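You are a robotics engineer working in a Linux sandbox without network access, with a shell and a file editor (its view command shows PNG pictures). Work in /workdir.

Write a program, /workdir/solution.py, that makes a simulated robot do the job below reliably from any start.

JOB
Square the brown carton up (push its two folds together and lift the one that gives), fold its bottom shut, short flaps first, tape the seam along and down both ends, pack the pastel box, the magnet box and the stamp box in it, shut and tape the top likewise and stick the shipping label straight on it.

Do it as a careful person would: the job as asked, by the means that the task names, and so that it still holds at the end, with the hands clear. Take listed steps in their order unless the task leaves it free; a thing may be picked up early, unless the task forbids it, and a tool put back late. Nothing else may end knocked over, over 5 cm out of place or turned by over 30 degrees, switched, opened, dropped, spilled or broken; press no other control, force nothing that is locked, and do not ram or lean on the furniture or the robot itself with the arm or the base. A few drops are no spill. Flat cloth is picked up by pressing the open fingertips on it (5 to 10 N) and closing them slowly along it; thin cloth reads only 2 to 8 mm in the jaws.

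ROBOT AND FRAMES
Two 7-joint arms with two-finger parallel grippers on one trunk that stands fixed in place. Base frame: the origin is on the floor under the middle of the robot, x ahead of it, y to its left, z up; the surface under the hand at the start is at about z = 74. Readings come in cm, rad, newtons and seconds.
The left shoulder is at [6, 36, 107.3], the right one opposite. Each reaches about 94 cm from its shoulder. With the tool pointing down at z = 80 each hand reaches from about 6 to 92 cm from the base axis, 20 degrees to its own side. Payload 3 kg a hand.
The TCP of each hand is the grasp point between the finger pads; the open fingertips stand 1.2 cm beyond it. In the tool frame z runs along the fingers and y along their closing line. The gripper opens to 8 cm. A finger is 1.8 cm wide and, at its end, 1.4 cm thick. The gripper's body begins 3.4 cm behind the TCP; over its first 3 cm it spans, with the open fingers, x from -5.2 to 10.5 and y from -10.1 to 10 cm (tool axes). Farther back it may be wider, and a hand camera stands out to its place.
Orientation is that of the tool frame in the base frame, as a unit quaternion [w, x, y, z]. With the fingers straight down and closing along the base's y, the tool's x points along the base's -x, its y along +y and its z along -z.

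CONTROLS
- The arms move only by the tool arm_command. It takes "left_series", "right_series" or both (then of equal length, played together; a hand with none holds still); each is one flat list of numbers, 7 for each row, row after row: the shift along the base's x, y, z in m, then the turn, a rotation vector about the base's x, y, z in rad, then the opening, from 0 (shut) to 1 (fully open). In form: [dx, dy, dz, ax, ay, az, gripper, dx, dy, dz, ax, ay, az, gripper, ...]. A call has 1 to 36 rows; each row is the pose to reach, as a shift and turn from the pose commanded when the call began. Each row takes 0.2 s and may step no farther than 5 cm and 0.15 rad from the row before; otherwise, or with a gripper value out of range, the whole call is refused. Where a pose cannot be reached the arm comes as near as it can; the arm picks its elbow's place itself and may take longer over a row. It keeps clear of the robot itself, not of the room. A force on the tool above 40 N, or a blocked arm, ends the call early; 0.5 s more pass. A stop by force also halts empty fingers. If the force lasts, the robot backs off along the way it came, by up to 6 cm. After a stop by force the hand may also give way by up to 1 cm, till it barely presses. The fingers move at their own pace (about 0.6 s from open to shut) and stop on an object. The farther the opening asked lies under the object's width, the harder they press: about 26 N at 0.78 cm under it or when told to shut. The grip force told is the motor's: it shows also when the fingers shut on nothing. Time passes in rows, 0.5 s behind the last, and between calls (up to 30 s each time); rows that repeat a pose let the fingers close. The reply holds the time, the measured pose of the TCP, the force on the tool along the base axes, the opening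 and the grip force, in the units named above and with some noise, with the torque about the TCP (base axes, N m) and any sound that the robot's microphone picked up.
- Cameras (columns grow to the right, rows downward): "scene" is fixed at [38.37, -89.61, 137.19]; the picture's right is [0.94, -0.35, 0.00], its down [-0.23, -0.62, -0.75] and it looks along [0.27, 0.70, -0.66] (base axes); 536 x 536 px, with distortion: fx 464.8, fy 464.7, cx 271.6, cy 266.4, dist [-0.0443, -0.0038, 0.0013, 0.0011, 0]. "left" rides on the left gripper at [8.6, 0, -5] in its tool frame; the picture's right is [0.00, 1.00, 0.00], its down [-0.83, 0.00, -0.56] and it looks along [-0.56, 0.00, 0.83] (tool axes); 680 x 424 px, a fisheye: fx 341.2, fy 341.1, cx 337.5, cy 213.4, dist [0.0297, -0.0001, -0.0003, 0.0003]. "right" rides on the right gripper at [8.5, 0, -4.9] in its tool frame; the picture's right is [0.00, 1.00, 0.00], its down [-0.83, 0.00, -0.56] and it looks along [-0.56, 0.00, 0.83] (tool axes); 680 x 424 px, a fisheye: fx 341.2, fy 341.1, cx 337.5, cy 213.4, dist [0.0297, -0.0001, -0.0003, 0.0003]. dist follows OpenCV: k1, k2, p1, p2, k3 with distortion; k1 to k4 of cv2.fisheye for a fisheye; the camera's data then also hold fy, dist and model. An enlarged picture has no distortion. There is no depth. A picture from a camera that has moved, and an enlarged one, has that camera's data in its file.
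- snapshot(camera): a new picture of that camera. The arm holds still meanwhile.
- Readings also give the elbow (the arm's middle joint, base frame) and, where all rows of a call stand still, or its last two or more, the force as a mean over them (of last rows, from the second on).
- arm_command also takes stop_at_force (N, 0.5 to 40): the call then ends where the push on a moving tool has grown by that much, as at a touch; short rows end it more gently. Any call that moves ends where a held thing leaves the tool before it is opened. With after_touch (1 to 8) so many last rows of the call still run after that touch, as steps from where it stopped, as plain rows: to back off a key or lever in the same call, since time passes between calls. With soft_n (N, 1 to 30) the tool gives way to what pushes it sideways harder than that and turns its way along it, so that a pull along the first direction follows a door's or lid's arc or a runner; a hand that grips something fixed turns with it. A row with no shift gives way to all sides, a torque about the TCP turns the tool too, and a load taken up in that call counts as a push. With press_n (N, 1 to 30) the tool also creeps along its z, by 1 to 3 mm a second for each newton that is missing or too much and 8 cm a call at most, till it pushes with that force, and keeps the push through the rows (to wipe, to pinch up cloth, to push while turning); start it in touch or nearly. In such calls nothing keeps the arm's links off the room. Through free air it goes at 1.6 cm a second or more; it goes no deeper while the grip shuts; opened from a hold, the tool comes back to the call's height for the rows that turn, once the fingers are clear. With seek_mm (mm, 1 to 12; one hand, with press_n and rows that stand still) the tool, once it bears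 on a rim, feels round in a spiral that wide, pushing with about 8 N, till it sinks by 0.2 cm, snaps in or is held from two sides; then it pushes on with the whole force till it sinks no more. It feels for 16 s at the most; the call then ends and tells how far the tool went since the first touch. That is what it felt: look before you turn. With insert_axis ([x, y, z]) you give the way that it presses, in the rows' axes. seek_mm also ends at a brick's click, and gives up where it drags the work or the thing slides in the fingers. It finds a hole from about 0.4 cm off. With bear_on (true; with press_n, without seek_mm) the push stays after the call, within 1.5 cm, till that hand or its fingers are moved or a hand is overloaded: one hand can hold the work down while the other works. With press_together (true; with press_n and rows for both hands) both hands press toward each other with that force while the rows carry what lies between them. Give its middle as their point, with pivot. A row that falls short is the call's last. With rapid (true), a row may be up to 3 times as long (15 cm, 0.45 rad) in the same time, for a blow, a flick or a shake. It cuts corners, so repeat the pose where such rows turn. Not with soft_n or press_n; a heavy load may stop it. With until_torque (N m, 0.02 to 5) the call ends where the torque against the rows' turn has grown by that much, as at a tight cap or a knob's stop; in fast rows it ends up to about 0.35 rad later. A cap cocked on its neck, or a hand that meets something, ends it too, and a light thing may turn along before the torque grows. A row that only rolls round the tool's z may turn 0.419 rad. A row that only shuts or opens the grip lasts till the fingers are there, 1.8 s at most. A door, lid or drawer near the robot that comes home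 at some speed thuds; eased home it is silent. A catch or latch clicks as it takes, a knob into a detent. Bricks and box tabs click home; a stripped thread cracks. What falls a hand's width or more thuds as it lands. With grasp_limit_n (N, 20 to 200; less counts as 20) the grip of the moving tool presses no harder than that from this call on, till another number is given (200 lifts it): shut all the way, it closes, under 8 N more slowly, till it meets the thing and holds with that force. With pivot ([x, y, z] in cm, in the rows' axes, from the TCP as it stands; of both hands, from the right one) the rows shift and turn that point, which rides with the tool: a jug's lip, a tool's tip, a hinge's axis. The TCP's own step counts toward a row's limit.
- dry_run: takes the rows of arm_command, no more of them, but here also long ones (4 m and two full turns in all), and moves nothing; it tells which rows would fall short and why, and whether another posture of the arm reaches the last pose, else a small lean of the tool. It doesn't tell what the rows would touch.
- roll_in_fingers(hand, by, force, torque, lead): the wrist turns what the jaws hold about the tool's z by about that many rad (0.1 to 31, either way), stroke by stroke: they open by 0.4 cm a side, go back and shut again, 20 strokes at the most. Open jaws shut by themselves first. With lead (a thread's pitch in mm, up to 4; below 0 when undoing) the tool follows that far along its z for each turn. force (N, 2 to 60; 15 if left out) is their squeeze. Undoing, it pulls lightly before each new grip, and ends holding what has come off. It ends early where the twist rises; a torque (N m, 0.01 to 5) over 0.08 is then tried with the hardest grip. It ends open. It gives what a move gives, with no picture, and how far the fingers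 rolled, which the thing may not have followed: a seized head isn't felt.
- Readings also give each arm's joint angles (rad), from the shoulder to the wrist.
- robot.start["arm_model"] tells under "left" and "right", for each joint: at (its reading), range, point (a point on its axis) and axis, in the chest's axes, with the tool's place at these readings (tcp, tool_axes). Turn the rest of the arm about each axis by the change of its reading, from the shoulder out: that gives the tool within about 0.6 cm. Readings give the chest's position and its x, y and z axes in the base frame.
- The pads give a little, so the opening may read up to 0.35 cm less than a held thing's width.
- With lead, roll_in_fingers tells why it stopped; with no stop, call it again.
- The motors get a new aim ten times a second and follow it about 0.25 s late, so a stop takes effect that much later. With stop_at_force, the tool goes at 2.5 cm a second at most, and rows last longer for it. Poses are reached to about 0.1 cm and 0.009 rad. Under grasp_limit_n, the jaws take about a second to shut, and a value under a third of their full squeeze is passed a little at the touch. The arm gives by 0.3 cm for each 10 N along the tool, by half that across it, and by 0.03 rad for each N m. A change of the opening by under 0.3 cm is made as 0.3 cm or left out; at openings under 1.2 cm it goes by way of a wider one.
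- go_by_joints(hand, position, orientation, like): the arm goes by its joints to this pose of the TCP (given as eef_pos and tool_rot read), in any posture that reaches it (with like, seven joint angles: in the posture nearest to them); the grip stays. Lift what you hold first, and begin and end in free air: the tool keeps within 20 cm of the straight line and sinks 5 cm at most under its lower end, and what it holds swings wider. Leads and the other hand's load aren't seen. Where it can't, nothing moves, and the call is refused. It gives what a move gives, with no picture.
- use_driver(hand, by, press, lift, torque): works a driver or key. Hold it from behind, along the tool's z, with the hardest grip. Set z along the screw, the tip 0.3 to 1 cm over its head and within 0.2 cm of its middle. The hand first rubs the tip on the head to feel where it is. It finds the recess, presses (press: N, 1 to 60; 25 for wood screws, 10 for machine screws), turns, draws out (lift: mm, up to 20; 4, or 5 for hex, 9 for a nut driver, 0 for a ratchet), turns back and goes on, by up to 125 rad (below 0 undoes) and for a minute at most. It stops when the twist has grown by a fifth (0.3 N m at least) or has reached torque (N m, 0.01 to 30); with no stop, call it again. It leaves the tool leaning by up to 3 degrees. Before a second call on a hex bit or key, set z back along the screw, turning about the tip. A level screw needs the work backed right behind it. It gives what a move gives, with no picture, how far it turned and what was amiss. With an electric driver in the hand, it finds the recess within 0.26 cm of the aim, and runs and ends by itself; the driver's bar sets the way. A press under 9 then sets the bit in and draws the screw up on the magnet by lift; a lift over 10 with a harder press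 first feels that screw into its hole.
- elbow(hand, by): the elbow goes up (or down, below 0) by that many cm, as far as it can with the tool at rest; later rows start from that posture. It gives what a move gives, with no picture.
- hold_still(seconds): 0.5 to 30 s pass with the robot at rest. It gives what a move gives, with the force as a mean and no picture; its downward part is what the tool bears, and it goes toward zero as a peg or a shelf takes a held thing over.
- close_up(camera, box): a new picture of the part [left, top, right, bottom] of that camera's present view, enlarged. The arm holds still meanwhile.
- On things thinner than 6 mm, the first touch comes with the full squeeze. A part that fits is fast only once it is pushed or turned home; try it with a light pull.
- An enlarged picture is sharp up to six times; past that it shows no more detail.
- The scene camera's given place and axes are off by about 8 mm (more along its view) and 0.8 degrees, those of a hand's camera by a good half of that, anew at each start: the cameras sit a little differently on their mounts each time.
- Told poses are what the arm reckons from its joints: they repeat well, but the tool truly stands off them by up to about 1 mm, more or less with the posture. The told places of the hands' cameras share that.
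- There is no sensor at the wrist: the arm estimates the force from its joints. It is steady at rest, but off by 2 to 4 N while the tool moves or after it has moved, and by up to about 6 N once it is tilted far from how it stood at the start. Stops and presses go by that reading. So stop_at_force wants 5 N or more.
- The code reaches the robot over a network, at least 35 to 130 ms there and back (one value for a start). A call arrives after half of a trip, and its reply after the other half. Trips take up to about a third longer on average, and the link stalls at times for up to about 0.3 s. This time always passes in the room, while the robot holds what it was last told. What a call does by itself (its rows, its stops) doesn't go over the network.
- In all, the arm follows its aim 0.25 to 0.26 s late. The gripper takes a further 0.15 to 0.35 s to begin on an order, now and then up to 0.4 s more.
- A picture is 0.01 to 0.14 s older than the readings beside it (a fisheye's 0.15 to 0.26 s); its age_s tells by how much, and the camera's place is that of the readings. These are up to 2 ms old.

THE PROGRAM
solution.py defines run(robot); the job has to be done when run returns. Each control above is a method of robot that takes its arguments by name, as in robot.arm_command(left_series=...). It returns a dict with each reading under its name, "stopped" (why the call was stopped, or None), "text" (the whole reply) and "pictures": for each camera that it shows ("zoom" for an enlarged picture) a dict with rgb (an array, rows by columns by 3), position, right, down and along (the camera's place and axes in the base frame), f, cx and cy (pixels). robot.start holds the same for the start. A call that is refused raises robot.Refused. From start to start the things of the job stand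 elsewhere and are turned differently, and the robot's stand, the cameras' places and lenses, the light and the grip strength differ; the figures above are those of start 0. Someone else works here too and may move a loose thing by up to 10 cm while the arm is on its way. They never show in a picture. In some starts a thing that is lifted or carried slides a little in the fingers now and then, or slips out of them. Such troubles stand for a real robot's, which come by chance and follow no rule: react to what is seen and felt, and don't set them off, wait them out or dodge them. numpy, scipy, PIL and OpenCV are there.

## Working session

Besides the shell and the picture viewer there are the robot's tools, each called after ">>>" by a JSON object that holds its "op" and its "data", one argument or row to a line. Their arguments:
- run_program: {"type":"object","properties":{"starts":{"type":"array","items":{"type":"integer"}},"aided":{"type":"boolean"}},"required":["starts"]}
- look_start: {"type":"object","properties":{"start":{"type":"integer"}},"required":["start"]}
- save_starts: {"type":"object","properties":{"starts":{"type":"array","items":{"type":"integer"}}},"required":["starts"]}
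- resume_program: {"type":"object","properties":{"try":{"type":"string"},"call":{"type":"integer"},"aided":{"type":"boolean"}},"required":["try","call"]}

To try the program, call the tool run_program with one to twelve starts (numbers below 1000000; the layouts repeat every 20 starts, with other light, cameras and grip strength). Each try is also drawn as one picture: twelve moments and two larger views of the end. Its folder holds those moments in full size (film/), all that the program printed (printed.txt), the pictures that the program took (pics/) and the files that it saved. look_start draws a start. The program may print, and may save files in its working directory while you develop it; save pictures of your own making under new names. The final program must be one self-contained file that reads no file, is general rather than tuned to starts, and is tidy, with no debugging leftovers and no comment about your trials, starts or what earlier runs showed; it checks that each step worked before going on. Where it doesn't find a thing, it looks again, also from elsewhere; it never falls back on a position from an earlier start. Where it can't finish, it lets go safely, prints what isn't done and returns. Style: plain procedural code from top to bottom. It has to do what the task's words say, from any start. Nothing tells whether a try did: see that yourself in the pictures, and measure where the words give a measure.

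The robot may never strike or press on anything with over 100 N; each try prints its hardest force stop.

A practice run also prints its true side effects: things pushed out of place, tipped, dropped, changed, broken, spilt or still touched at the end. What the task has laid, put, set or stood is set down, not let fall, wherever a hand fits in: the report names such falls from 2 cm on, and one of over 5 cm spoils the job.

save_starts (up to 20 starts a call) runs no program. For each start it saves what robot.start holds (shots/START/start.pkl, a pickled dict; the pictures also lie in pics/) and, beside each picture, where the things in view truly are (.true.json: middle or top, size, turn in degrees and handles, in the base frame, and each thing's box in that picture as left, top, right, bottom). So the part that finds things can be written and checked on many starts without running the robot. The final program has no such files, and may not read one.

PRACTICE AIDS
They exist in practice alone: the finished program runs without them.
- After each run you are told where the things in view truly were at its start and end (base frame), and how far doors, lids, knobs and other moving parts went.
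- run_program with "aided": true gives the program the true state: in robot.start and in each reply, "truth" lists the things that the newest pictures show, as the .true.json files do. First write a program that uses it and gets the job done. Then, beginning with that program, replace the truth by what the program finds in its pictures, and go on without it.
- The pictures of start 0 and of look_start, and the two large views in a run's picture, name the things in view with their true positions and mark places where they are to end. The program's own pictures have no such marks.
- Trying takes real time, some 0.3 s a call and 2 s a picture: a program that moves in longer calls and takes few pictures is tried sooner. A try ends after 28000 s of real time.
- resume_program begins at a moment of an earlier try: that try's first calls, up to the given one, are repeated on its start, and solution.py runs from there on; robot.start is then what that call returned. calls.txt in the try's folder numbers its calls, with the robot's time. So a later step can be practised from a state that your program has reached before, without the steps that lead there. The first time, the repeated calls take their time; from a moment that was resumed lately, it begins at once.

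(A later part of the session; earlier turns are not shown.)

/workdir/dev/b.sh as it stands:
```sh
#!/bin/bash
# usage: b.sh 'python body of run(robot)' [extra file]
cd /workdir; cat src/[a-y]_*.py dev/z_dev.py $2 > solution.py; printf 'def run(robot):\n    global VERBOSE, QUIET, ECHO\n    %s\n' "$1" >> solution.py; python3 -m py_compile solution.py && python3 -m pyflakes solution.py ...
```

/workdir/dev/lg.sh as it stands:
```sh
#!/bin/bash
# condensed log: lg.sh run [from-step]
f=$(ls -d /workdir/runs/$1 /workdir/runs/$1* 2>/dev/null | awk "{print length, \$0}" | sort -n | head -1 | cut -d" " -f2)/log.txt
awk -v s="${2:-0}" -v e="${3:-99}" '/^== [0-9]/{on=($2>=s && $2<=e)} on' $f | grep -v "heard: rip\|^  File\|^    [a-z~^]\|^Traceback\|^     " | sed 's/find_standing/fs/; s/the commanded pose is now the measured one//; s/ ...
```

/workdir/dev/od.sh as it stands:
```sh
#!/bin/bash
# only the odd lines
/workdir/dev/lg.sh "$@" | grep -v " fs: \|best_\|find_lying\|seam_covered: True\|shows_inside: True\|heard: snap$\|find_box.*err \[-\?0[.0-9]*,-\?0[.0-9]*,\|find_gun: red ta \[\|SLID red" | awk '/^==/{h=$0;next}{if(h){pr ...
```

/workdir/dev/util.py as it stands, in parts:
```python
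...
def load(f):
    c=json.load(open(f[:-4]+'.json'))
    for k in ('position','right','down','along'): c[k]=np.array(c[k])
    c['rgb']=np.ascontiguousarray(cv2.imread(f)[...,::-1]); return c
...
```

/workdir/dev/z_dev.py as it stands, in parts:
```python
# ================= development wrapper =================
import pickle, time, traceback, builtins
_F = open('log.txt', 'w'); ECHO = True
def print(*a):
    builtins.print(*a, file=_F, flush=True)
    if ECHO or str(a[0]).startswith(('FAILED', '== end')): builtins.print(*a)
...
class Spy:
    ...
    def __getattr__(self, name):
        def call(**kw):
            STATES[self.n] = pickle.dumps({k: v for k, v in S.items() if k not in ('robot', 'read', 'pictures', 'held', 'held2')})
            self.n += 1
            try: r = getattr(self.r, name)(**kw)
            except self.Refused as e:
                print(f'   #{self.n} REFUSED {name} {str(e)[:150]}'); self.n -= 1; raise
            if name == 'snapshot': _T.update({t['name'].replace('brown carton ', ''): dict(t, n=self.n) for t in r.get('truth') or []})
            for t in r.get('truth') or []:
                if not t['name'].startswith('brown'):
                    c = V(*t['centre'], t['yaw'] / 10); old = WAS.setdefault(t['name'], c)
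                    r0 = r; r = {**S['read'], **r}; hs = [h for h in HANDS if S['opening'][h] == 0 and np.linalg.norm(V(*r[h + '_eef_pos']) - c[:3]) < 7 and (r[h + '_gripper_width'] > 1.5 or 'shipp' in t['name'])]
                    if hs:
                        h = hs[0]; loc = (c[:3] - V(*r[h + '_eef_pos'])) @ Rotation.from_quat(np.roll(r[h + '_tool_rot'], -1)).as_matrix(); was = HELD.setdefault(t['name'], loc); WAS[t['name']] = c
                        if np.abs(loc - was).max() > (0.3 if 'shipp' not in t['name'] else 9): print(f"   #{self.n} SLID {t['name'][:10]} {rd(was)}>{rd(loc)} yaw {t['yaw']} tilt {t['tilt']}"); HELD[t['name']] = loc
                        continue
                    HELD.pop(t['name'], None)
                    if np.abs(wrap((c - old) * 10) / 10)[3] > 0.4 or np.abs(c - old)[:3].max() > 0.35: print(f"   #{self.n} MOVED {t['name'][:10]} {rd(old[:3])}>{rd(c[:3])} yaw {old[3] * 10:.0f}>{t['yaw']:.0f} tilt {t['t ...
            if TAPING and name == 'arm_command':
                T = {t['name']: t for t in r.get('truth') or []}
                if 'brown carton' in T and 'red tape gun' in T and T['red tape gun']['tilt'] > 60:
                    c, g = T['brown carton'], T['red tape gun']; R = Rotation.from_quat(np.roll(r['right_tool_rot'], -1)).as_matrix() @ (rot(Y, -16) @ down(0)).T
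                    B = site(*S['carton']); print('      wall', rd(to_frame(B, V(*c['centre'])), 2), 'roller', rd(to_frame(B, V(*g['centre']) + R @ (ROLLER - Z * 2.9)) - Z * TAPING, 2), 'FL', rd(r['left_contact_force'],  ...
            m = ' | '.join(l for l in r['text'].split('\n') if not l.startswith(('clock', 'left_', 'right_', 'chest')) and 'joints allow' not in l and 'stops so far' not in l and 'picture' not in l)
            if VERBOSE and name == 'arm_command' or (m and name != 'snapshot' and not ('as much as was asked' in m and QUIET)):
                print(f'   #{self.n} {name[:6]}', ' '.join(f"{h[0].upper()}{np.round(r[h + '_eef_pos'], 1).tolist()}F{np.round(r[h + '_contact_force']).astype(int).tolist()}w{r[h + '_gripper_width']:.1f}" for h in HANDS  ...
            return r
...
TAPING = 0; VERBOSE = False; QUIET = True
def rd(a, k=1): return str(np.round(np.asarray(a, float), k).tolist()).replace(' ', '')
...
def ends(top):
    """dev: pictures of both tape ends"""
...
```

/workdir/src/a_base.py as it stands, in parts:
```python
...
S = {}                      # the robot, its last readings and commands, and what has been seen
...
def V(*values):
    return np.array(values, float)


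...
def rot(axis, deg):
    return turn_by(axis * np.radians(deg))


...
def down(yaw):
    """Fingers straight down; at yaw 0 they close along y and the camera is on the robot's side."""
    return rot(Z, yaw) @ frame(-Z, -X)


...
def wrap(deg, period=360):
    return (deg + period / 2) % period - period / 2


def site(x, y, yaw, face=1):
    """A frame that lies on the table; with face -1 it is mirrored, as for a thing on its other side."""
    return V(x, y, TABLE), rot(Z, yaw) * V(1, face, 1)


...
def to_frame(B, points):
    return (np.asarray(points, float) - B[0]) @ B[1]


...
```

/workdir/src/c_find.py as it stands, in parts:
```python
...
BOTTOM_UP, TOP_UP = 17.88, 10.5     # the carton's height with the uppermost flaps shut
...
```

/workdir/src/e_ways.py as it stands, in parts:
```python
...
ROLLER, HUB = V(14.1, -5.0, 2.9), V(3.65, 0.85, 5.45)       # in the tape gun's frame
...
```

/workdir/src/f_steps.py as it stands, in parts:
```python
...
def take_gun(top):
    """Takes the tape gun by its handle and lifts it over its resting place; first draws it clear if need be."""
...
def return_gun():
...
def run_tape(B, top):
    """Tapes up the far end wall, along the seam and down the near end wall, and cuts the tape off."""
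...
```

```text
truly, at the start (base frame, cm): brown carton middle [72.3, -10.8, 74.2], turned -87.0 degrees; pastel box middle [53.5, 16.7, 75.3], turned -91.0 degrees; brown carton inside top [67.9, -11.0, 81.8], turned -87.0 degrees; magnet box middle [62.1, 5.8, 75.6], turned -101.0 degrees; stamp box middle [66.2, 17.4, 75.8], turned 73.0 degrees; shipping label middle [80.3, 14.6, 81.5], turned -61.0 degrees; brown carton back bottom flap middle [64.1, -26.1, 75.1], turned to 0.0 degrees (shut 90.0, open 0.0); brown carton front bottom flap middle [63.4, -11.2, 74.2], turned to 0.0 degrees (shut 90.0, open 0.0); brown carton left bottom flap middle [63.7, -7.6, 74.8], turned to 0.0 degrees (shut 90.0, open 0.0); brown carton right bottom flap middle [64.7, -29.6, 74.4], turned to -0.0 degrees (shut 90.0, open 0.0); brown carton back wall middle [73.0, -25.7, 75.1], turned to 178.0 degrees (shut 90.0, open 0.0); brown carton left wall middle [72.2, -7.3, 74.8], turned to 2.0 degrees (shut 90.0, open 0.0); brown carton right wall middle [73.1, -29.3, 74.4], turned to 2.0 degrees (shut 90.0, open 0.0); label feeder middle [82.6, 15.9, 77.7], turned -61.0 degrees; brown carton back top flap middle [81.9, -25.4, 75.1], turned to 0.0 degrees (shut 90.0, open 0.0); brown carton front top flap middle [81.2, -10.4, 74.2], turned to 0.0 degrees (shut 90.0, open 0.0)
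truly, at the end (base frame, cm): brown carton middle [61.3, -12.1, 79.2], turned 0.0 degrees; shipping label middle [61.2, -16.7, 84.5], turned -90.0 degrees; brown carton front top flap middle [61.3, -16.0, 84.3], turned to 90.4 degrees (shut 90.0, open 0.0); brown carton back top flap middle [61.9, -23.7, 84.3], turned to 90.3 degrees (shut 90.0, open 0.0); brown carton back wall middle [61.9, -27.5, 79.2], turned to 92.3 degrees (shut 90.0, open 0.0); brown carton left top flap middle [54.2, -19.7, 83.6], turned to 95.1 degrees (shut 90.0, open 0.0); brown carton right top flap middle [69.0, -19.9, 83.6], turned to 95.2 degrees (shut 90.0, open 0.0); red tape gun middle [68.0, -50.8, 76.9], turned 10.0 degrees; brown carton left wall middle [50.4, -19.8, 79.2], turned to 87.7 degrees (shut 90.0, open 0.0); brown carton right wall middle [72.8, -19.8, 79.2], turned to 87.7 degrees (shut 90.0, open 0.0); label feeder middle [82.6, 15.9, 77.7], turned -61.0 degrees
truly, parts that move: brown carton back bottom flap turns from 90 (shut) to 0 (open) degrees: 0 at the start, -1.8 to 90.5 on the way, 90 at the end; brown carton front bottom flap turns from 90 (shut) to 0 (open) degrees: 0 at the start, 0 to 90.5 on the way, 90 at the end; brown carton left bottom flap turns from 90 (shut) to 0 (open) degrees: 0 at the start, -1.5 to 160.3 on the way, 91.7 at the end; brown carton right bottom flap turns from 90 (shut) to 0 (open) degrees: -0 at the start, -0.4 to 162.2 on the way, 92.5 at the end; brown carton back wall turns from 90 (shut) to 0 (open) degrees: 178 at the start, 70.8 to 178 on the way, 92.3 at the end; brown carton left wall turns from 90 (shut) to 0 (open) degrees: 2 at the start, 2 to 109.2 on the way, 87.7 at the end; brown carton right wall turns from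 90 (shut) to 0 (open) degrees: 2 at the start, 2 to 109.2 on the way, 87.7 at the end; brown carton back top flap turns from 90 (shut) to 0 (open) degrees: 0 at the start, -123 to 90.5 on the way, 90.3 at the end
== end at call 612 t=998

start 114: the program ran to its end; ended at 978 s after 602 calls; force stops 0; side effects: none; picture: runs/082_start114/film.png
truly, at the start (base frame, cm): brown carton middle [68.7, -27.2, 74.2], turned -112.0 degrees; pastel box middle [48.2, -6.5, 75.3], turned 127.0 degrees; brown carton inside top [64.5, -25.5, 81.8], turned -112.0 degrees; magnet box middle [49.4, 10.3, 75.6], turned -51.0 degrees; stamp box middle [66.1, -4.4, 75.8], turned -118.0 degrees; shipping label middle [78.3, 1.8, 81.5], turned -121.0 degrees; brown carton back bottom flap middle [54.8, -37.7, 75.1], turned to 0.0 degrees (shut 90.0, open 0.0); brown carton right bottom flap middle [53.8, -41.1, 74.4], turned to -0.0 degrees (shut 90.0, open 0.0); brown carton back wall middle [63.0, -41.1, 75.1], turned to 178.0 degrees (shut 90.0, open 0.0); brown carton right wall middle [61.7, -44.4, 74.4], turned to 2.0 degrees (shut 90.0, open 0.0); label feeder middle [80.5, 0.5, 77.7], turned -121.0 degrees; brown carton front bottom flap middle [60.4, -23.9, 74.2], turned to 0.0 degrees (shut 90.0, open 0.0); brown carton back top flap middle [71.2, -44.4, 75.1], turned to 0.0 degrees (shut 90.0, open 0.0); brown carton right top flap middle [69.6, -47.5, 74.4], turned to -0.0 degrees (shut 90.0, open 0.0); brown carton left bottom flap middle [62.1, -20.7, 74.8], turned to 0.0 degrees (shut 90.0, open 0.0); brown carton left wall middle [70.0, -23.9, 74.8], turned to 2.0 degrees (shut 90.0, open 0.0)
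truly, at the end (base frame, cm): brown carton middle [54.9, -16.2, 79.2], turned 1.0 degrees; shipping label middle [55.3, -20.6, 84.5], turned -88.0 degrees; brown carton back top flap middle [55.8, -27.7, 84.3], turned to 90.3 degrees (shut 90.0, open 0.0); brown carton front top flap middle [55.0, -20.0, 84.3], turned to 90.4 degrees (shut 90.0, open 0.0); brown carton back wall middle [55.9, -31.5, 79.2], turned to 92.5 degrees (shut 90.0, open 0.0); brown carton left top flap middle [48.0, -23.8, 83.7], turned to 93.1 degrees (shut 90.0, open 0.0); brown carton right top flap middle [62.8, -23.8, 83.4], turned to 97.1 degrees (shut 90.0, open 0.0); brown carton left wall middle [44.2, -24.1, 79.2], turned to 87.5 degrees (shut 90.0, open 0.0); brown carton right wall middle [66.6, -23.6, 79.2], turned to 87.5 degrees (shut 90.0, open 0.0); red tape gun middle [62.8, -65.2, 76.9], turned 10.0 degrees; label feeder middle [80.6, 0.5, 77.7], turned -121.0 degrees
truly, parts that move: brown carton back bottom flap turns from 90 (shut) to 0 (open) degrees: 0 at the start, -1.8 to 90.5 on the way, 90 at the end; brown carton right bottom flap turns from 90 (shut) to 0 (open) degrees: -0 at the start, -0.7 to 161.6 on the way, 92.3 at the end; brown carton back wall turns from 90 (shut) to 0 (open) degrees: 178 at the start, 70.9 to 178 on the way, 92.5 at the end; brown carton right wall turns from 90 (shut) to 0 (open) degrees: 2 at the start, 2 to 109.1 on the way, 87.5 at the end; brown carton front bottom flap turns from 90 (shut) to 0 (open) degrees: 0 at the start, -0.2 to 90.4 on the way, 90 at the end; brown carton back top flap turns from 90 (shut) to 0 (open) degrees: 0 at the start, -123.3 to 90.5 on the way, 90.3 at the end; brown carton right top flap turns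 from 90 (shut) to 0 (open) degrees: -0 at the start, -36.6 to 163.8 on the way, 97.1 at the end; brown carton left bottom flap turns from 90 (shut) to 0 (open) degrees: 0 at the start, -1.4 to 159.7 on the way, 91.1 at the end
== end at call 602 t=978

start 115: the program ran to its end; ended at 960 s after 586 calls; force stops 0; side effects: none; picture: runs/082_start115/film.png
truly, at the start (base frame, cm): brown carton middle [54.5, -10.6, 74.2], turned -96.0 degrees; pastel box middle [48.2, 6.3, 75.3], turned 16.0 degrees; brown carton inside top [50.1, -10.1, 81.8], turned -96.0 degrees; magnet box middle [45.4, 15.9, 75.6], turned 89.0 degrees; stamp box middle [36.0, 3.7, 75.8], turned 16.0 degrees; shipping label middle [66.5, 16.9, 81.5], turned -75.0 degrees; brown carton back wall middle [52.9, -25.5, 75.1], turned to 178.0 degrees (shut 90.0, open 0.0); brown carton back bottom flap middle [44.1, -24.5, 75.1], turned to 0.0 degrees (shut 90.0, open 0.0); brown carton front bottom flap middle [45.7, -9.6, 74.2], turned to 0.0 degrees (shut 90.0, open 0.0); brown carton right wall middle [52.5, -29.0, 74.4], turned to 2.0 degrees (shut 90.0, open 0.0); brown carton left wall middle [54.9, -7.1, 74.8], turned to 2.0 degrees (shut 90.0, open 0.0); brown carton right bottom flap middle [44.1, -28.1, 74.4], turned to -0.0 degrees (shut 90.0, open 0.0); brown carton left bottom flap middle [46.4, -6.2, 74.8], turned to 0.0 degrees (shut 90.0, open 0.0); brown carton back top flap middle [61.7, -26.4, 75.1], turned to 0.0 degrees (shut 90.0, open 0.0); brown carton front top flap middle [63.3, -11.5, 74.2], turned to 0.0 degrees (shut 90.0, open 0.0); brown carton right top flap middle [61.0, -29.9, 74.4], turned to -0.0 degrees (shut 90.0, open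 0.0)
truly, at the end (base frame, cm): brown carton middle [57.7, -14.6, 79.2], turned 0.0 degrees; shipping label middle [58.0, -18.9, 84.5], turned -88.0 degrees; brown carton back top flap middle [58.5, -26.2, 84.3], turned to 90.2 degrees (shut 90.0, open 0.0); brown carton front top flap middle [57.8, -18.5, 84.3], turned to 90.4 degrees (shut 90.0, open 0.0); brown carton back wall middle [58.5, -30.0, 79.2], turned to 92.5 degrees (shut 90.0, open 0.0); red tape gun middle [53.0, -50.6, 76.9], turned 10.0 degrees; brown carton left top flap middle [50.7, -22.2, 83.6], turned to 95.1 degrees (shut 90.0, open 0.0); brown carton right top flap middle [65.5, -22.4, 83.6], turned to 94.8 degrees (shut 90.0, open 0.0); brown carton left wall middle [46.9, -22.4, 79.2], turned to 87.5 degrees (shut 90.0, open 0.0); brown carton front bottom flap middle [57.8, -18.5, 74.2], turned to 90.0 degrees (shut 90.0, open 0.0); brown carton right wall middle [69.3, -22.3, 79.2], turned to 87.5 degrees (shut 90.0, open 0.0); label feeder middle [69.0, 17.5, 77.7], turned -75.0 degrees; carton leaflet middle [88.8, -12.5, 87.3], turned -89.0 degrees
truly, parts that move: brown carton back wall turns from 90 (shut) to 0 (open) degrees: 178 at the start, 71.2 to 178 on the way, 92.5 at the end; brown carton back bottom flap turns from 90 (shut) to 0 (open) degrees: 0 at the start, -1.7 to 90.5 on the way, 90 at the end; brown carton front bottom flap turns from 90 (shut) to 0 (open) degrees: 0 at the start, -0.1 to 90.4 on the way, 90 at the end; brown carton right wall turns from 90 (shut) to 0 (open) degrees: 2 at the start, 2 to 108.8 on the way, 87.5 at the end; brown carton left wall turns from 90 (shut) to 0 (open) degrees: 2 at the start, 2 to 108.8 on the way, 87.5 at the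 end; brown carton right bottom flap turns from 90 (shut) to 0 (open) degrees: -0 at the start, -0.2 to 162.3 on the way, 92.7 at the end; brown carton left bottom flap turns from 90 (shut) to 0 (open) degrees: 0 at the start, -1.3 to 159.6 on the way, 91.2 at the end; brown carton back top flap turns from 90 (shut) to 0 (open) degrees: 0 at the start, -122.6 to 90.4 on the way, 90.2 at the end
== end at call 586 t=960
```

```bash
cd /workdir; dev/od.sh 082_start102 11 | tail -12; echo; dev/od.sh 082_start111 10 | tail -40
```

```text
   #573 MOVED shipping l [78.7,15.3,81.5]>[78.7,15.2,82.1] yaw -106>-106 tilt 4
   #575 MOVED shipping l [78.7,15.2,82.1]>[79,15.2,82.6] yaw -106>-106 tilt 0
  #582 label_hangs: True 0.89
   #586 MOVED shipping l [60.7,-18.8,85.9]>[51.8,-18.9,87.7] yaw -90>-90 tilt 35
   #587 MOVED shipping l [51.8,-18.9,87.7]>[50.5,-19.1,104.1] yaw -90>-91 tilt 55
   #588 MOVED shipping l [50.5,-19.1,104.1]>[56.8,-1.5,103.4] yaw -91>-90 tilt 90
   #589 MOVED shipping l [56.8,-1.5,103.4]>[54.1,-1.8,103.4] yaw -90>-91 tilt 84
   #590 MOVED shipping l [54.1,-1.8,103.4]>[53.6,-1.8,103.4] yaw -91>-90 tilt 90
  #594 find_sheet: shippi [89.5,-24.1,33] err [36,-22.3,33] z103.4 tilt90
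FAILED at call 594 stick_label>need <run_path>.Failed: the label is not on the carton 
<run_path>.Failed: the label is not on the carton


   #516 arm_co R[43.7,-53.2,97.1]F[-1,0,-1]w0 heard: thud | stopped in row 7 (right hand): the held thing left the tool; 
   #518 MOVED red tape g [48,-50.7,79.9]>[49.3,-57.6,78.6] yaw 10>18 tilt 90
  #526 find_gun: red tape gun NOT FOUND
   #537 arm_co R[45.5,-58.9,81.8]F[-1,0,3]w5 stopped in row 9 (right hand): the force on the tool passed its limit at 40 N 
   #538 MOVED red tape g [49.3,-57.6,78.6]>[49.2,-58,78.6] yaw 18>17 tilt 90
   #547 MOVED red tape g [49.2,-58,78.6]>[48.9,-57.2,78.6] yaw 17>23 tilt 90
   #556 MOVED red tape g [48.9,-57.2,78.6]>[49.1,-57.7,78.6] yaw 23>22 tilt 90
   #563 MOVED red tape g [49.1,-57.7,78.6]>[48.4,-57,76.9] yaw 22>17 tilt 0
   #576 MOVED red tape g [46.1,-7.3,118.3]>[44.4,-4.2,118.3] yaw 47>-135 tilt 95
   #577 MOVED red tape g [44.4,-4.2,118.3]>[46.8,-2,118.7] yaw -135>41 tilt 83
   #578 MOVED red tape g [46.8,-2,118.7]>[46.4,-2.3,118.5] yaw 41>42 tilt 83
   #579 arm_co L[45.4,-5.7,130.3]F[1,-2,1]w5 heard: thud
   #591 MOVED red tape g [46.4,-2.3,118.5]>[35.9,24.8,76.9] yaw 42>-64 tilt 0
   #599 arm_co R[35.4,6.5,99]F[0,0,-4]w2.2 right hand OOR: row 19 (row 19: the arm would meet the other arm; short by 1.7 cm and 0.105 rad)
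   #600 arm_co R[35.4,6.5,99]F[0,0,-5]w2.2 right hand OOR: row 1 (row 1: the arm would meet the other arm; short by 4 cm and 0 rad)
   #601 REFUSED go_by_joints it found no way there; nothing moved
   #601 arm_co R[35.4,6.5,99]F[0,0,-4]w2.2 right hand OOR: row 1 (row 1: the arm would meet the other arm; short by 3.2 cm and 0.14 rad)
   #602 arm_co R[35.4,6.5,99]F[0,0,-4]w2.2 right hand OOR: row 1 (row 1: the arm would meet the other arm; short by 2.4 cm and 0.105 rad)
   #604 MOVED pastel box [49.1,-19.5,75.7]>[50.6,-22.9,75.6] yaw 119>135 tilt 0
   #604 MOVED magnet box [49.2,-19.5,78.6]>[50.6,-22.9,78.5] yaw 119>135 tilt 0
   #604 MOVED stamp box [49.1,-19.5,82]>[50.5,-22.8,81.9] yaw -61>-45 tilt 0
   #604 arm_co R[39.4,-22.4,87.9]F[0,0,-2]w2.2 right hand OOR: row 27 (row 27: joint 7 at its end ; short by 0.4 cm and 0.035 rad)
   #622 MOVED pastel box [50.6,-22.9,75.6]>[51.4,-21.4,75.6] yaw 135>135 tilt 0
   #622 MOVED magnet box [50.6,-22.9,78.5]>[51.4,-21.4,78.5] yaw 135>134 tilt 0
   #622 MOVED stamp box [50.5,-22.8,81.9]>[51.3,-21.3,81.9] yaw -45>-45 tilt 0
   #622 MOVED red tape g [42.7,-25.7,87.3]>[29.9,-33.6,78.5] yaw -69>-41 tilt 109
   #623 MOVED red tape g [29.9,-33.6,78.5]>[27.2,-33.9,77.5] yaw -41>-39 tilt 110
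   #635 arm_co R[33,-29.6,97.3]F[-1,0,-1]w5 right hand OOR: row 12 (row 12: joint 2, 7 at its end ; short by 0.9 cm and 0.087 rad)
   #636 arm_co R[33,-29.6,97.2]F[0,0,0]w5 right hand OOR: row 1 (row 1: joint 2, 7 at its end ; short by 2.4 cm and 0.122 rad)
  #642 find_gun: red tape gun NOT FOUND
  #646 find_gun: red tape gun NOT FOUND
  #649 find_gun: red tape gun NOT FOUND
  #653 find_gun: red tape gun NOT FOUND
FAILED at call 653 tape_top>seal>fetch_gun>take_gun <run_path>.Failed: the tape gun could not be taken raise Failed('the tape gun could not be taken')
<run_path>.Slipped: the tape gun slipped out of the fingers

During handling of the above exception, another exception occurred:

<run_path>.Failed: the tape gun could not be taken
```

```bash
cd /workdir; grep -c "left the tool" runs/082*/log.txt | tr '\n' ' '; echo; grep -H "left the tool" runs/0[5-8]*/log.txt | cut -c1-120 | sed 's/runs.//; s/.log.txt//; s/arm_co//; s/stopped in//'; for n in 104 105 107 108 109 110 112 113 114 115 102; do echo "--- $n"; W=150 dev/od.sh 082_start$n | grep -v "MOVED \(pastel\|magnet\|stamp\)\|MOVED ship\|label_hangs: True\|find_sheet\|find_label\|SLID ship\|^==" ; done
```

```text
runs/082_start102/log.txt:0 runs/082_start104/log.txt:0 runs/082_start105/log.txt:0 runs/082_start107/log.txt:0 runs/082_start108/log.txt:0 runs/082_start109/log.txt:0 runs/082_start110/log.txt:1 runs/082_start111/log.txt:1 runs/082_start112/log.txt:4 runs/082_start113/log.txt:0 runs/082_start114/log.txt:0 runs/082_start115/log.txt:0 
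065_start19:   #218  R[58.8,-63.1,89.5]F[-2,2,-1]w0.0  row 5 (right hand): the held thing l
065_start7:   #175  R[67.2,-43.1,111.0]F[1,1,-1]w0.0 heard: thud |  row 10 (right hand): th
071_start19:   #214  R[58.8,-63.2,92.8]F[-2,1,-1]w0.0  row 5 (right hand): the held thing l
071_start7:   #189  R[58.4,-57.8,99.1]F[1,-2,0]w0.0  row 8 (right hand): the held thing lef
073_start7:   #217  R[55.4,-49.3,98.9]F[1,0,1]w0.0  row 8 (right hand): the held thing left
075_start19:   #443  L[76.2,-7.9,90.2]F[0,0,0]w0.7  row 5 (left hand): the held thing left 
082_start110:   #189  R[53.8,-67.9,87.2]F[0,1,-2]w0.0  row 4 (right hand): the held thing l
082_start111:   #516  R[43.7,-53.2,97.1]F[-1,0,-1]w0.0 heard: thud |  row 7 (right hand): t
082_start112:   #484  R[48.5,-55.0,102.6]F[0,-2,-1]w0.0  row 6 (right hand): the held thing
082_start112:   #548  R[43.6,-63.4,80.0]F[2,0,0]w0.0  row 5 (right hand): the held thing le
082_start112:   #549  R[43.6,-63.4,81.8]F[0,1,-1]w0.0  row 1 (right hand): the held thing l
082_start112:   #593  R[43.2,-63.8,97.9]F[-2,0,-1]w0.0  row 7 (right hand): the held thing 
--- 104
   #283 arm_co L[48.6,-21,105.3]F[-3,1,-1]w8.0R[68.3,-34.4,106.2]F[-2,0,0]w8 left hand OOR: row 3 (row 3: joint 5, 6 at its end ; short by 1 cm and 0 
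   #335 arm_co L[64.2,-18.9,100]F[-1,-1,1]w8.0R[53,-36.2,102.1]F[-2,0,0]w8 left hand OOR: row 1 (row 1: the arm is stretched; short by 2.1 cm and 0 ra
   #356 arm_co L[51.2,-14.2,99]F[-2,1,0]w4.8 left hand OOR: row 18 (row 18: joint 1 at its end ; short by 0.7 cm and 0.017 rad)
   #358 REFUSED go_by_joints it found no way there; nothing moved
   #358 arm_co L[51.2,-14.2,109]F[-2,-1,-1]w4.8 left hand OOR: row 1 (row 1: joint 1 at its end ; short by 3.4 cm and 0.07 rad)
   #359 arm_co L[51.4,-14.2,109.1]F[-2,0,-2]w4.8 left hand OOR: row 3 (row 3: joint 1 at its end ; short by 2.2 cm and 0.052 rad)
  #384 shows_inside: False
   #406 arm_co L[51.3,-14.1,99]F[-1,-1,-1]w4.8 left hand OOR: row 18 (row 18: joint 1 at its end ; short by 0.7 cm and 0.017 rad)
   #413 SLID pastel box [-0.4,0.1,1.3]>[-0.5,-0,1.8] yaw 144 tilt 0
--- 105
   #349 SLID pastel box [-0.4,0,1.4]>[-0.5,0.1,1.8] yaw 144 tilt 0
--- 107
   #331 SLID pastel box [-0.4,0,1.4]>[-0.5,0.1,1.8] yaw -35 tilt 0
--- 108
   #272 arm_co L[51.2,-19.2,96.8]F[2,1,-1]w8.0R[71.6,-31.1,95.9]F[-1,0,1]w8 right hand OOR: row 3 (row 3: the arm is stretched; short by 1.1 cm and 0 
   #273 arm_co L[51.3,-19.2,100.8]F[1,2,-2]w8.0R[71.4,-31.1,97.8]F[-2,-3,1]w8 right hand OOR: row 1 (row 1: the arm is stretched; short by 2.1 cm and 
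   #367 SLID pastel box [-0.3,-0,1.4]>[-0.4,0,1.9] yaw -31 tilt 0
   #391 SLID magnet box [-0.4,-0,1.8]>[-0.4,0,2.1] yaw -31 tilt 0
--- 109
   #198 MOVED red tape g [36.2,-29.6,101.6]>[40.1,-27.6,90.5] yaw 17>137 tilt 92
   #199 MOVED red tape g [40.1,-27.6,90.5]>[41.1,-27.2,109] yaw 137>25 tilt 92
   #201 MOVED red tape g [41.1,-27.2,109]>[58.4,-53.5,77.7] yaw 25>10 tilt 3
   #202 MOVED red tape g [58.4,-53.5,77.7]>[58.4,-53.5,76.9] yaw 10>10 tilt 0
   #339 SLID pastel box [-0.3,-0.1,1.4]>[-0.4,-0.1,1.9] yaw 141 tilt 0
--- 110
   #189 MOVED red tape g [57.8,-65.4,79.8]>[57.8,-66.6,76.9] yaw 10>28 tilt 0
   #189 arm_co R[53.8,-67.9,87.2]F[0,1,-2]w0 stopped in row 4 (right hand): the held thing left the tool; 
   #336 arm_co L[46.2,-24.4,96.2]F[1,1,1]w8.0R[66.8,-36.2,96.8]F[1,-1,0]w8 left hand OOR: row 3 (row 3: the arm would meet the other arm; short by 0.6
   #337 arm_co L[46.2,-24.4,96.6]F[4,2,0]w8.0R[66.8,-36.2,100.8]F[0,-1,-1]w8 left hand OOR: row 1 (row 1: the arm would meet the other arm; short by 3
  #353 find_box: magnet box NOT FOUND
   #360 REFUSED go_by_joints it found no way there; nothing moved
   #360 REFUSED go_by_joints it found no way there; nothing moved
   #437 SLID pastel box [-0.3,-0.1,1.4]>[-0.5,-0.1,1.8] yaw -31 tilt 0
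--- 112
   #347 SLID pastel box [-0.4,-0,1.4]>[-0.5,0.1,1.8] yaw 136 tilt 0
   #484 arm_co R[48.5,-55,102.6]F[0,-2,-1]w0 stopped in row 6 (right hand): the held thing left the tool; 
   #490 MOVED red tape g [47.9,-60.7,99]>[48.9,-56.5,76.9] yaw 10>-5 tilt 0
   #548 MOVED red tape g [47.8,-60.8,76.9]>[47.3,-61.1,76.9] yaw 10>10 tilt 0
   #548 arm_co R[43.6,-63.4,80]F[2,0,0]w0 stopped in row 5 (right hand): the held thing left the tool; 
   #549 arm_co R[43.6,-63.4,81.8]F[0,1,-1]w0 stopped in row 1 (right hand): the held thing left the tool; 
   #593 arm_co R[43.2,-63.8,97.9]F[-2,0,-1]w0 stopped in row 7 (right hand): the held thing left the tool; 
   #595 MOVED red tape g [47.3,-61.2,79.8]>[45.4,-66.9,76.9] yaw 10>7 tilt 0
--- 113
   #259 arm_co L[52.9,-12.6,100.8]F[0,6,0]w8.0R[72.4,-25.9,96.8]F[0,-2,0]w8 right hand OOR: row 1 (row 1: the arm is stretched; short by 4.1 cm and 0 
   #341 SLID pastel box [-0.3,-0,1.4]>[-0.5,-0.1,1.9] yaw -35 tilt 0
  #381 find_box: stamp box NOT FOUND
--- 114
   #274 arm_co L[46.6,-24.1,94.4]F[-3,-2,0]w8.0R[67.6,-35.3,96.9]F[-1,0,1]w8 left hand OOR: row 3 (row 3: the arm would meet the other arm; short by 2
   #275 arm_co L[46.6,-24.1,95.5]F[-3,0,1]w8.0R[67.5,-35.2,100.8]F[-2,1,0]w8 left hand OOR: row 1 (row 1: the arm would meet the other arm; short by 2
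   #351 SLID pastel box [-0.4,-0,1.4]>[-0.5,0,1.8] yaw -30 tilt 0
--- 115
   #332 SLID pastel box [-0.4,-0,1.4]>[-0.5,-0.1,1.9] yaw 146 tilt 0
--- 102
   #357 SLID pastel box [-0.3,-0.1,1.4]>[-0.4,0,1.9] yaw -35 tilt 0
   #399 arm_co L[77.9,0.6,77.8]F[1,-1,0]w6.6 the left forearm leant on something, up to 4 N
   #400 arm_co L[77.9,0.6,77.9]F[1,-1,3]w4.4 the left forearm leant on something, up to 8 N
FAILED at call 594 stick_label>need <run_path>.Failed: the label is not on the carton 
<run_path>.Failed: the label is not on the carton
```

```bash
cd /workdir; dev/lg.sh 082_start109 5 5 | cut -c1-160; sed -n '165,204p' runs/082_start109/calls.txt | awk '{printf "%s:%s:%s ",$1,$2,substr($4,1,3)}'; echo; dev/lg.sh 082_start111 10 10 | grep "find_gun\|fs:" | cut -c1-140 | head -20; grep -c "SLID red" runs/082*/log.txt | tr '\n' ' '
```

```text
== 5 tape_bottom at call 130 t=204
  #130 best_slide: [56,-23,18]
  #147 fs: [55.6,-23.5,17.6][90,4,-1,90,90] fill 0.98 err [0.1,-0,-1] b:1,1,95,96 t:0,0,?,? th88,
  #167 find_gun: red ta [48,-55.4,10.4,1]
   #198 MOVED red tape g [36.2,-29.6,101.6]>[40.1,-27.6,90.5] yaw 17>137 tilt 92
   #199 MOVED red tape g [40.1,-27.6,90.5]>[41.1,-27.2,109] yaw 137>25 tilt 92
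   #201 MOVED red tape g [41.1,-27.2,109]>[58.4,-53.5,77.7] yaw 25>10 tilt 3
   #202 MOVED red tape g [58.4,-53.5,77.7]>[58.4,-53.5,76.9] yaw 10>10 tilt 0
  #213 fs: [58.2,-24.2,37.1][90,86,95,90,83] fill 0.95 err [0.1,-0.2,-0.6] b:90,90,95,96 t:1,?,?,-0 th87,
  #213 seam_covered: True
165:257.5:arm 166:258.6:hol 167:258.6:sna 168:261.1:arm 169:262.8:arm 170:264.5:arm 171:266.1:arm 172:268.4:arm 173:272.9:arm 174:274.9:arm 175:276.6:arm 176:279.6:arm 177:280.5:arm 178:281.2:arm 179:282.0:arm 180:283.5:arm 181:285.9:arm 182:289.6:arm 183:290.7:arm 184:291.4:arm 185:292.2:arm 186:292.9:arm 187:293.7:arm 188:296.8:arm 189:300.0:arm 190:300.8:arm 191:305.3:arm 192:306.3:arm 193:307.0:arm 194:307.8:arm 195:308.5:arm 196:309.3:arm 197:310.0:arm 198:315.2:arm 199:318.1:arm 200:319.7:arm 201:325.2:arm 202:327.0:arm 203:328.1:arm 204:329.3:arm 
  #491 fs: [48.9,-19.1,29.3][90,31,32,90,90] fill 0.99 err [0,-0.1,1.2] b:90,?,91,? t:31,34,96,95 th88,
  #511 find_gun: red ta [48,-50.7,10.2,1]
  #526 find_gun: red tape gun NOT FOUND
  #532 find_gun: red ta [31,-60.9,-167.5,-1] err [-18.3,-3.3,174.5] z78.6 tilt90
  #536 find_gun: red ta [51.5,-58.4,20.5,-1] err [2.2,-0.8,2.5] z78.6 tilt90
  #544 find_gun: red ta [30.6,-63,-156.5,-1] err [-18.6,-5,-173.5] z78.6 tilt90
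  #553 find_gun: red ta [31.4,-62.7,-159.5,-1] err [-17.5,-5.5,177.5] z78.6 tilt90
  #562 find_gun: red ta [51.5,-59.6,18.5,-1] err [2.4,-1.9,-3.5] z78.6 tilt90
  #590 find_gun: red ta [37.7,25.8,-93.5,1]
  #594 find_gun: red ta [36.1,24.7,-62.8,1] err [0.2,-0.1,1.2] z76.9 tilt0
  #615 find_gun: red ta [42.2,-21.8,-67.6,1] err [-0.5,3.9,1.4] z87.3 tilt0
  #619 find_gun: red ta [45.6,-35.3,-68,1] err [2.9,-9.6,1] z87.3 tilt0
  #634 find_gun: red ta [28.6,-30.6,-45,-1] err [1.3,3.3,-6] z77.5 tilt110
  #642 find_gun: red tape gun NOT FOUND
  #646 find_gun: red tape gun NOT FOUND
  #649 find_gun: red tape gun NOT FOUND
  #653 find_gun: red tape gun NOT FOUND
runs/082_start102/log.txt:11 runs/082_start104/log.txt:0 runs/082_start105/log.txt:0 runs/082_start107/log.txt:0 runs/082_start108/log.txt:15 runs/082_start109/log.txt:0 runs/082_start110/log.txt:2 runs/082_start111/log.txt:2 runs/082_start112/log.txt:0 runs/082_start113/log.txt:0 runs/082_start114/log.txt:0 runs/082_start115/log.txt:0 
```

```bash
cd /workdir; for n in 102 108; do echo $n; grep "SLID red\|^== [0-9]* tape\|find_gun" runs/082_start$n/log.txt | cut -c1-110; done; grep -n "heard" runs/082_start109/log.txt | sed -n 1,12p | cut -c1-140; echo;  grep -n "heard" runs/082_start105/log.txt | sed -n 1,12p | cut -c1-140
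```

```text
102
  #23 find_gun: red ta [67.8,-55.5,10.1,1.0] err [-0.1,0.1,0.1] z76.9 tilt0
== 5 tape_bottom at call 131 t=211
  #168 find_gun: red ta [67.8,-55.5,9.9,1.0]
   #181 SLID red tape g [-4.6,1.8,1.3]>[-4.5,2.1,1.4] yaw 19.0 tilt 90
   #195 SLID red tape g [-4.5,2.1,1.4]>[-4.3,2.5,1.4] yaw 18.0 tilt 88
   #202 SLID red tape g [-4.3,2.5,1.4]>[-3.3,4.3,0.8] yaw 12.0 tilt 79
   #203 SLID red tape g [-3.3,4.3,0.8]>[-5.2,1.6,1.0] yaw -2.0 tilt 83
   #207 SLID red tape g [-5.2,1.6,1.0]>[-4.8,1.7,1.4] yaw 11.0 tilt 0
== 10 tape_top at call 453 t=762
  #491 find_gun: red ta [68.0,-55.4,10.2,1.0]
   #505 SLID red tape g [-4.6,1.7,1.3]>[-4.5,2.2,1.3] yaw 19.0 tilt 90
   #509 SLID red tape g [-4.5,2.2,1.3]>[-4.3,2.9,1.2] yaw 19.0 tilt 89
   #520 SLID red tape g [-4.3,2.9,1.2]>[-4.6,2.4,1.4] yaw 21.0 tilt 90
   #531 SLID red tape g [-4.6,2.4,1.4]>[-3.2,4.4,0.8] yaw 15.0 tilt 81
   #532 SLID red tape g [-3.2,4.4,0.8]>[-5.1,1.6,1.1] yaw 8.0 tilt 86
   #536 SLID red tape g [-5.1,1.6,1.1]>[-5.1,1.5,1.4] yaw 10.0 tilt 0
108
  #24 find_gun: red ta [62.5,-60.3,9.5,1.0] err [-0.4,0.3,-0.5] z76.9 tilt0
== 5 tape_bottom at call 130 t=220
  #168 find_gun: red ta [62.7,-60.4,10.0,1.0]
   #182 SLID red tape g [-4.5,1.7,1.8]>[-4.4,2.4,1.6] yaw 27.0 tilt 92
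   #186 SLID red tape g [-4.4,2.4,1.6]>[-4.2,3.0,1.5] yaw 21.0 tilt 89
   #200 SLID red tape g [-4.2,3.0,1.5]>[-4.5,2.6,1.6] yaw 21.0 tilt 89
   #211 SLID red tape g [-4.5,2.6,1.6]>[-3.4,4.8,0.9] yaw 14.0 tilt 80
   #212 SLID red tape g [-3.4,4.8,0.9]>[-6.0,1.4,1.4] yaw 11.0 tilt 88
   #214 SLID red tape g [-6.0,1.4,1.4]>[-5.8,1.8,2.4] yaw 9.0 tilt 5
   #215 SLID red tape g [-5.8,1.8,2.4]>[-6.0,1.8,1.8] yaw 10.0 tilt 0
== 10 tape_top at call 467 t=828
  #505 find_gun: red ta [64.0,-59.9,9.4,1.0]
   #518 SLID red tape g [-4.6,1.8,1.5]>[-4.5,2.1,1.6] yaw 34.0 tilt 93
   #519 SLID red tape g [-4.5,2.1,1.6]>[-4.4,2.5,1.6] yaw 26.0 tilt 92
   #523 SLID red tape g [-4.4,2.5,1.6]>[-4.3,3.1,1.4] yaw 22.0 tilt 90
   #537 SLID red tape g [-4.3,3.1,1.4]>[-4.6,2.6,1.5] yaw 22.0 tilt 90
   #548 SLID red tape g [-4.6,2.6,1.5]>[-3.5,5.0,0.8] yaw 16.0 tilt 81
   #549 SLID red tape g [-3.5,5.0,0.8]>[-6.2,1.4,1.3] yaw 8.0 tilt 87
   #551 SLID red tape g [-6.2,1.4,1.3]>[-5.9,1.8,2.3] yaw 10.0 tilt 5
   #552 SLID red tape g [-5.9,1.8,2.3]>[-6.2,1.8,1.8] yaw 10.0 tilt 0
27:   #176 arm_co R[68.1,-19.6,111.4]F[5,0,-5]w2.2 heard: rip, rip
28:   #177 arm_co R[67.4,-19.8,111.9]F[4,0,-2]w2.2 heard: rip
29:   #180 arm_co R[64.2,-20.7,112.0]F[5,1,8]w2.2 heard: rip
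30:   #181 arm_co R[57.9,-22.8,111.9]F[5,0,9]w2.2 heard: rip
31:   #188 arm_co R[48.7,-25.7,111.6]F[4,0,6]w2.2 heard: rip, rip, rip
32:   #189 arm_co R[39.6,-28.6,110.7]F[6,-1,4]w2.2 heard: rip, rip
33:   #191 arm_co R[29.2,-31.8,102.6]F[-4,-3,9]w2.2 heard: rip
34:   #194 arm_co R[30.9,-31.3,102.8]F[-6,-4,-3]w2.2 heard: rip
36:   #198 arm_co R[38.9,-28.8,104.7]F[1,-3,-4]w3.1 heard: rip, snap
80:   #480 arm_co R[66.1,-19.4,104.1]F[5,1,-4]w2.2 heard: rip, rip
81:   #481 arm_co R[65.3,-19.7,104.6]F[5,0,1]w2.2 heard: rip
82:   #484 arm_co R[56.1,-23.2,104.6]F[4,-1,10]w2.2 heard: rip, rip

31:   #212 arm_co R[69.0,-18.8,111.4]F[1,0,0]w2.2 heard: rip, rip
32:   #214 arm_co R[68.2,-19.0,111.8]F[1,0,6]w2.2 heard: rip
33:   #216 arm_co R[65.0,-20.0,111.9]F[2,2,8]w2.2 heard: rip
34:   #217 arm_co R[58.8,-22.1,111.8]F[0,0,6]w2.2 heard: rip
35:   #224 arm_co R[49.7,-25.2,111.6]F[2,1,8]w2.2 heard: rip, rip, rip
36:   #225 arm_co R[40.6,-28.3,110.6]F[2,1,6]w2.2 heard: rip, rip
37:   #227 arm_co R[31.3,-31.3,102.9]F[-11,-3,-1]w2.2 heard: rip
38:   #228 arm_co R[39.8,-28.5,105.1]F[-12,-4,5]w2.2 heard: rip
39:   #229 arm_co R[35.7,-29.9,122.2]F[-1,-1,-2]w2.2 heard: snap
75:   #491 arm_co R[67.3,-15.7,104.0]F[0,0,-2]w2.2 heard: rip, rip
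76:   #493 arm_co R[66.5,-16.0,104.4]F[-1,0,4]w2.2 heard: rip
77:   #496 arm_co R[57.3,-19.5,104.4]F[1,1,8]w2.2 heard: rip, rip
```

```bash
cd /workdir; for n in 102 105 107 109 113; do echo -n "$n: "; grep -o "^== [0-9]* [a-z_]*\|th[0-9]*," runs/082_start$n/log.txt | sed 's/== [0-9]* //' | tr '\n' ' ' | cut -c1-230; echo; done; dev/lg.sh 082_start105 3 3 | cut -c1-150; python3 - <<'E'
import pickle
st=pickle.load(open('/workdir/shots/0/start.pkl','rb')); print([k for k in st if k not in('pictures',)]); print(st['text'][:1500])
E
```

```text
102: survey open_carton th2, th2, stand_up square_up th66, th81, th91, fold_bottom th89, tape_bottom th88, th88, turn_over th88, th88, open_top th88, th88, th88, pack th88, th88, th88, th88, th88, th88, fold_top th88, th88, tape_top th

105: survey open_carton th2, th2, th2, th2, stand_up square_up th66, th88, th90, fold_bottom th88, tape_bottom th87, th88, turn_over th88, th88, open_top th88, th88, th88, pack th88, th88, th88, th88, th88, fold_top th88, th88, tape_to

107: survey open_carton th2, th2, stand_up square_up th66, th86, th90, fold_bottom th89, tape_bottom th88, th88, turn_over th88, th88, open_top th88, th88, th88, pack th88, th88, th88, th88, th88, th88, fold_top th88, th88, tape_top th

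109: survey open_carton th2, th2, stand_up square_up th67, th88, th91, fold_bottom th90, tape_bottom th88, th87, turn_over th87, th88, open_top th88, th88, th88, pack th88, th88, th88, th88, th88, th88, fold_top th88, th88, tape_top th

113: survey open_carton th2, th2, stand_up square_up th66, th88, th91, fold_bottom th89, tape_bottom th88, th88, turn_over th88, th88, open_top th88, th88, th88, pack th88, th88, th88, th88, th88, fold_top th88, th88, tape_top th88, th

== 3 square_up at call 104 t=158
  #112 fs: [56,-22,80.5][65,2,-1,-12,-1] fill 0.98 err [-0.2,0.5,0.3] b:0,-0,0,-0 t:?,?,0,-0 th66,
  #129 fs: [55.6,-21.7,81.5][86,3,-0,-8,-2] fill 0.97 err [-0.3,0.6,0.7] b:0,-0,-1,-0 t:?,?,0,-0 th88,
  #129 best_place: [57,-23,60]
  #147 fs: [56.3,-23,60.8][88,1,-1,-12,-1] fill 0.99 err [-0,0.3,0.6] b:0,-0,-1,-0 t:?,?,0,-0 th90,
  #147 best_place: [56,-23,60]
['stopped', 'text', 'clock', 'left_eef_pos', 'left_tool_rot', 'left_contact_force', 'left_wrist_torque', 'left_gripper_width', 'left_grasp_force', 'left_joint angles', 'left_elbow', 'right_eef_pos', 'right_tool_rot', 'right_contact_force', 'right_wrist_torque', 'right_gripper_width', 'right_grasp_force', 'right_joint angles', 'right_elbow', 'chest position', 'chest axes', 'arm_model']
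clock: 0.0
left_eef_pos: [62.84, 3.88, 100.38]
left_tool_rot: [0.0, 0.0, 1.0, 0.0]
left_contact_force: [0.0, 0.0, 0.0]
left_wrist_torque: [0.0, 0.0, 0.0]
left_gripper_width: 8.0
left_grasp_force: 0.1
left_joint angles: [0.447, 0.379, 0.077, 1.73, -0.033, 1.035, 0.536]
left_elbow: [23.12, 27.11, 133.59]
right_eef_pos: [56.03, -41.33, 103.28]
right_tool_rot: [0.0, 0.0, 1.0, 0.0]
right_contact_force: [0.0, 0.0, 0.0]
right_wrist_torque: [0.0, 0.0, 0.0]
right_gripper_width: 8.0
right_grasp_force: 0.1
right_joint angles: [-0.129, -0.089, 0.023, 2.278, 0.003, 0.953, -0.108]
right_elbow: [11.39, -36.49, 139.5]
chest position: [-0.02, 0.01, 107.3]
chest axes: [[1.0, 0.0004, 0.0], [-0.0004, 1.0, 0.0], [0.0, 0.0, 1.0]]
```

```bash
cd /workdir; python3 - <<'E'
import re
s=open('dev/z_dev.py').read()
a=s.index("            if TAPING and name == 'arm_command':"); b=s.index("            m = ' | '.join")
s=s[:a]+'''            if TAPING and name == 'arm_command' and 'right_series' in kw:
                T = {t['name']: t for t in r.get('truth') or []}; R = Rotation.from_quat(np.roll(r['right_tool_rot'], -1)).as_matrix(); B = site(*S['carton']); p = V(*r['right_eef_pos'])
                G = R @ (rot(Y, -16) @ down(0)).T; line = f"      {self.n} roller{rd(to_frame(B, p + G @ (ROLLER - V(-4.6, -1.75, 2.9))) - Z * TAPING)} sw{np.degrees(np.arctan2(-(G[:, 0] @ B[1][:, 0]), -G[2, 0])):.0f} F{rd(V(*r['right_contact_force']) @ B[1], 0)} M{V(*r['right_wrist_torque']) @ B[1][:, 1]:.2f} g{r['right_grasp_force']:.0f} w{r['right_gripper_width']:.2f} FL{rd(V(*r['left_contact_force']) @ B[1], 0)}"
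                if 'red tape gun' in T: line += f" gun{rd((V(*T['red tape gun']['centre']) - p) @ R)}"
                if 'brown carton' in T: line += f" wall{rd(to_frame(B, V(*T['brown carton']['centre']))[:2])}{wrap(T['brown carton']['yaw'] - S['carton'][2], 90):.0f}"
                print(line.replace('.0,', ',').replace('.0]', ']'), *re.findall('heard: [a-z, ]*', r['text']))
'''+s[b:]
s=s.replace('import pickle, time','import re, pickle, time')
s=s.replace("if VERBOSE and name == 'arm_command' or (m and","if TAPING and m.startswith('heard'): m = ''\n            if VERBOSE and name == 'arm_command' or (m and")
open('dev/z_dev.py','w').write(s)
E
cat > dev/x.py <<'E'
def x1():
    global TAPING
    B = site(*S['carton']); top = BOTTOM_UP
    take_gun(top); TAPING = top
    run_tape(B, top); TAPING = 0
    return_gun(); ends(top)
E
sed -n '160,168p' runs/082_start109/calls.txt | tr '\n' ';'; dev/b.sh 'ECHO=False; dev_run(robot,[x1],"082_start109",call=163)' dev/x.py
```

```text
160 250.6 s arm_command;161 251.3 s arm_command;162 252.1 s arm_command;163 253.6 s arm_command;164 256.4 s go_by_joints;165 257.5 s arm_command;166 258.6 s hold_still;167 258.6 s snapshot;168 261.1 s arm_command;
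```

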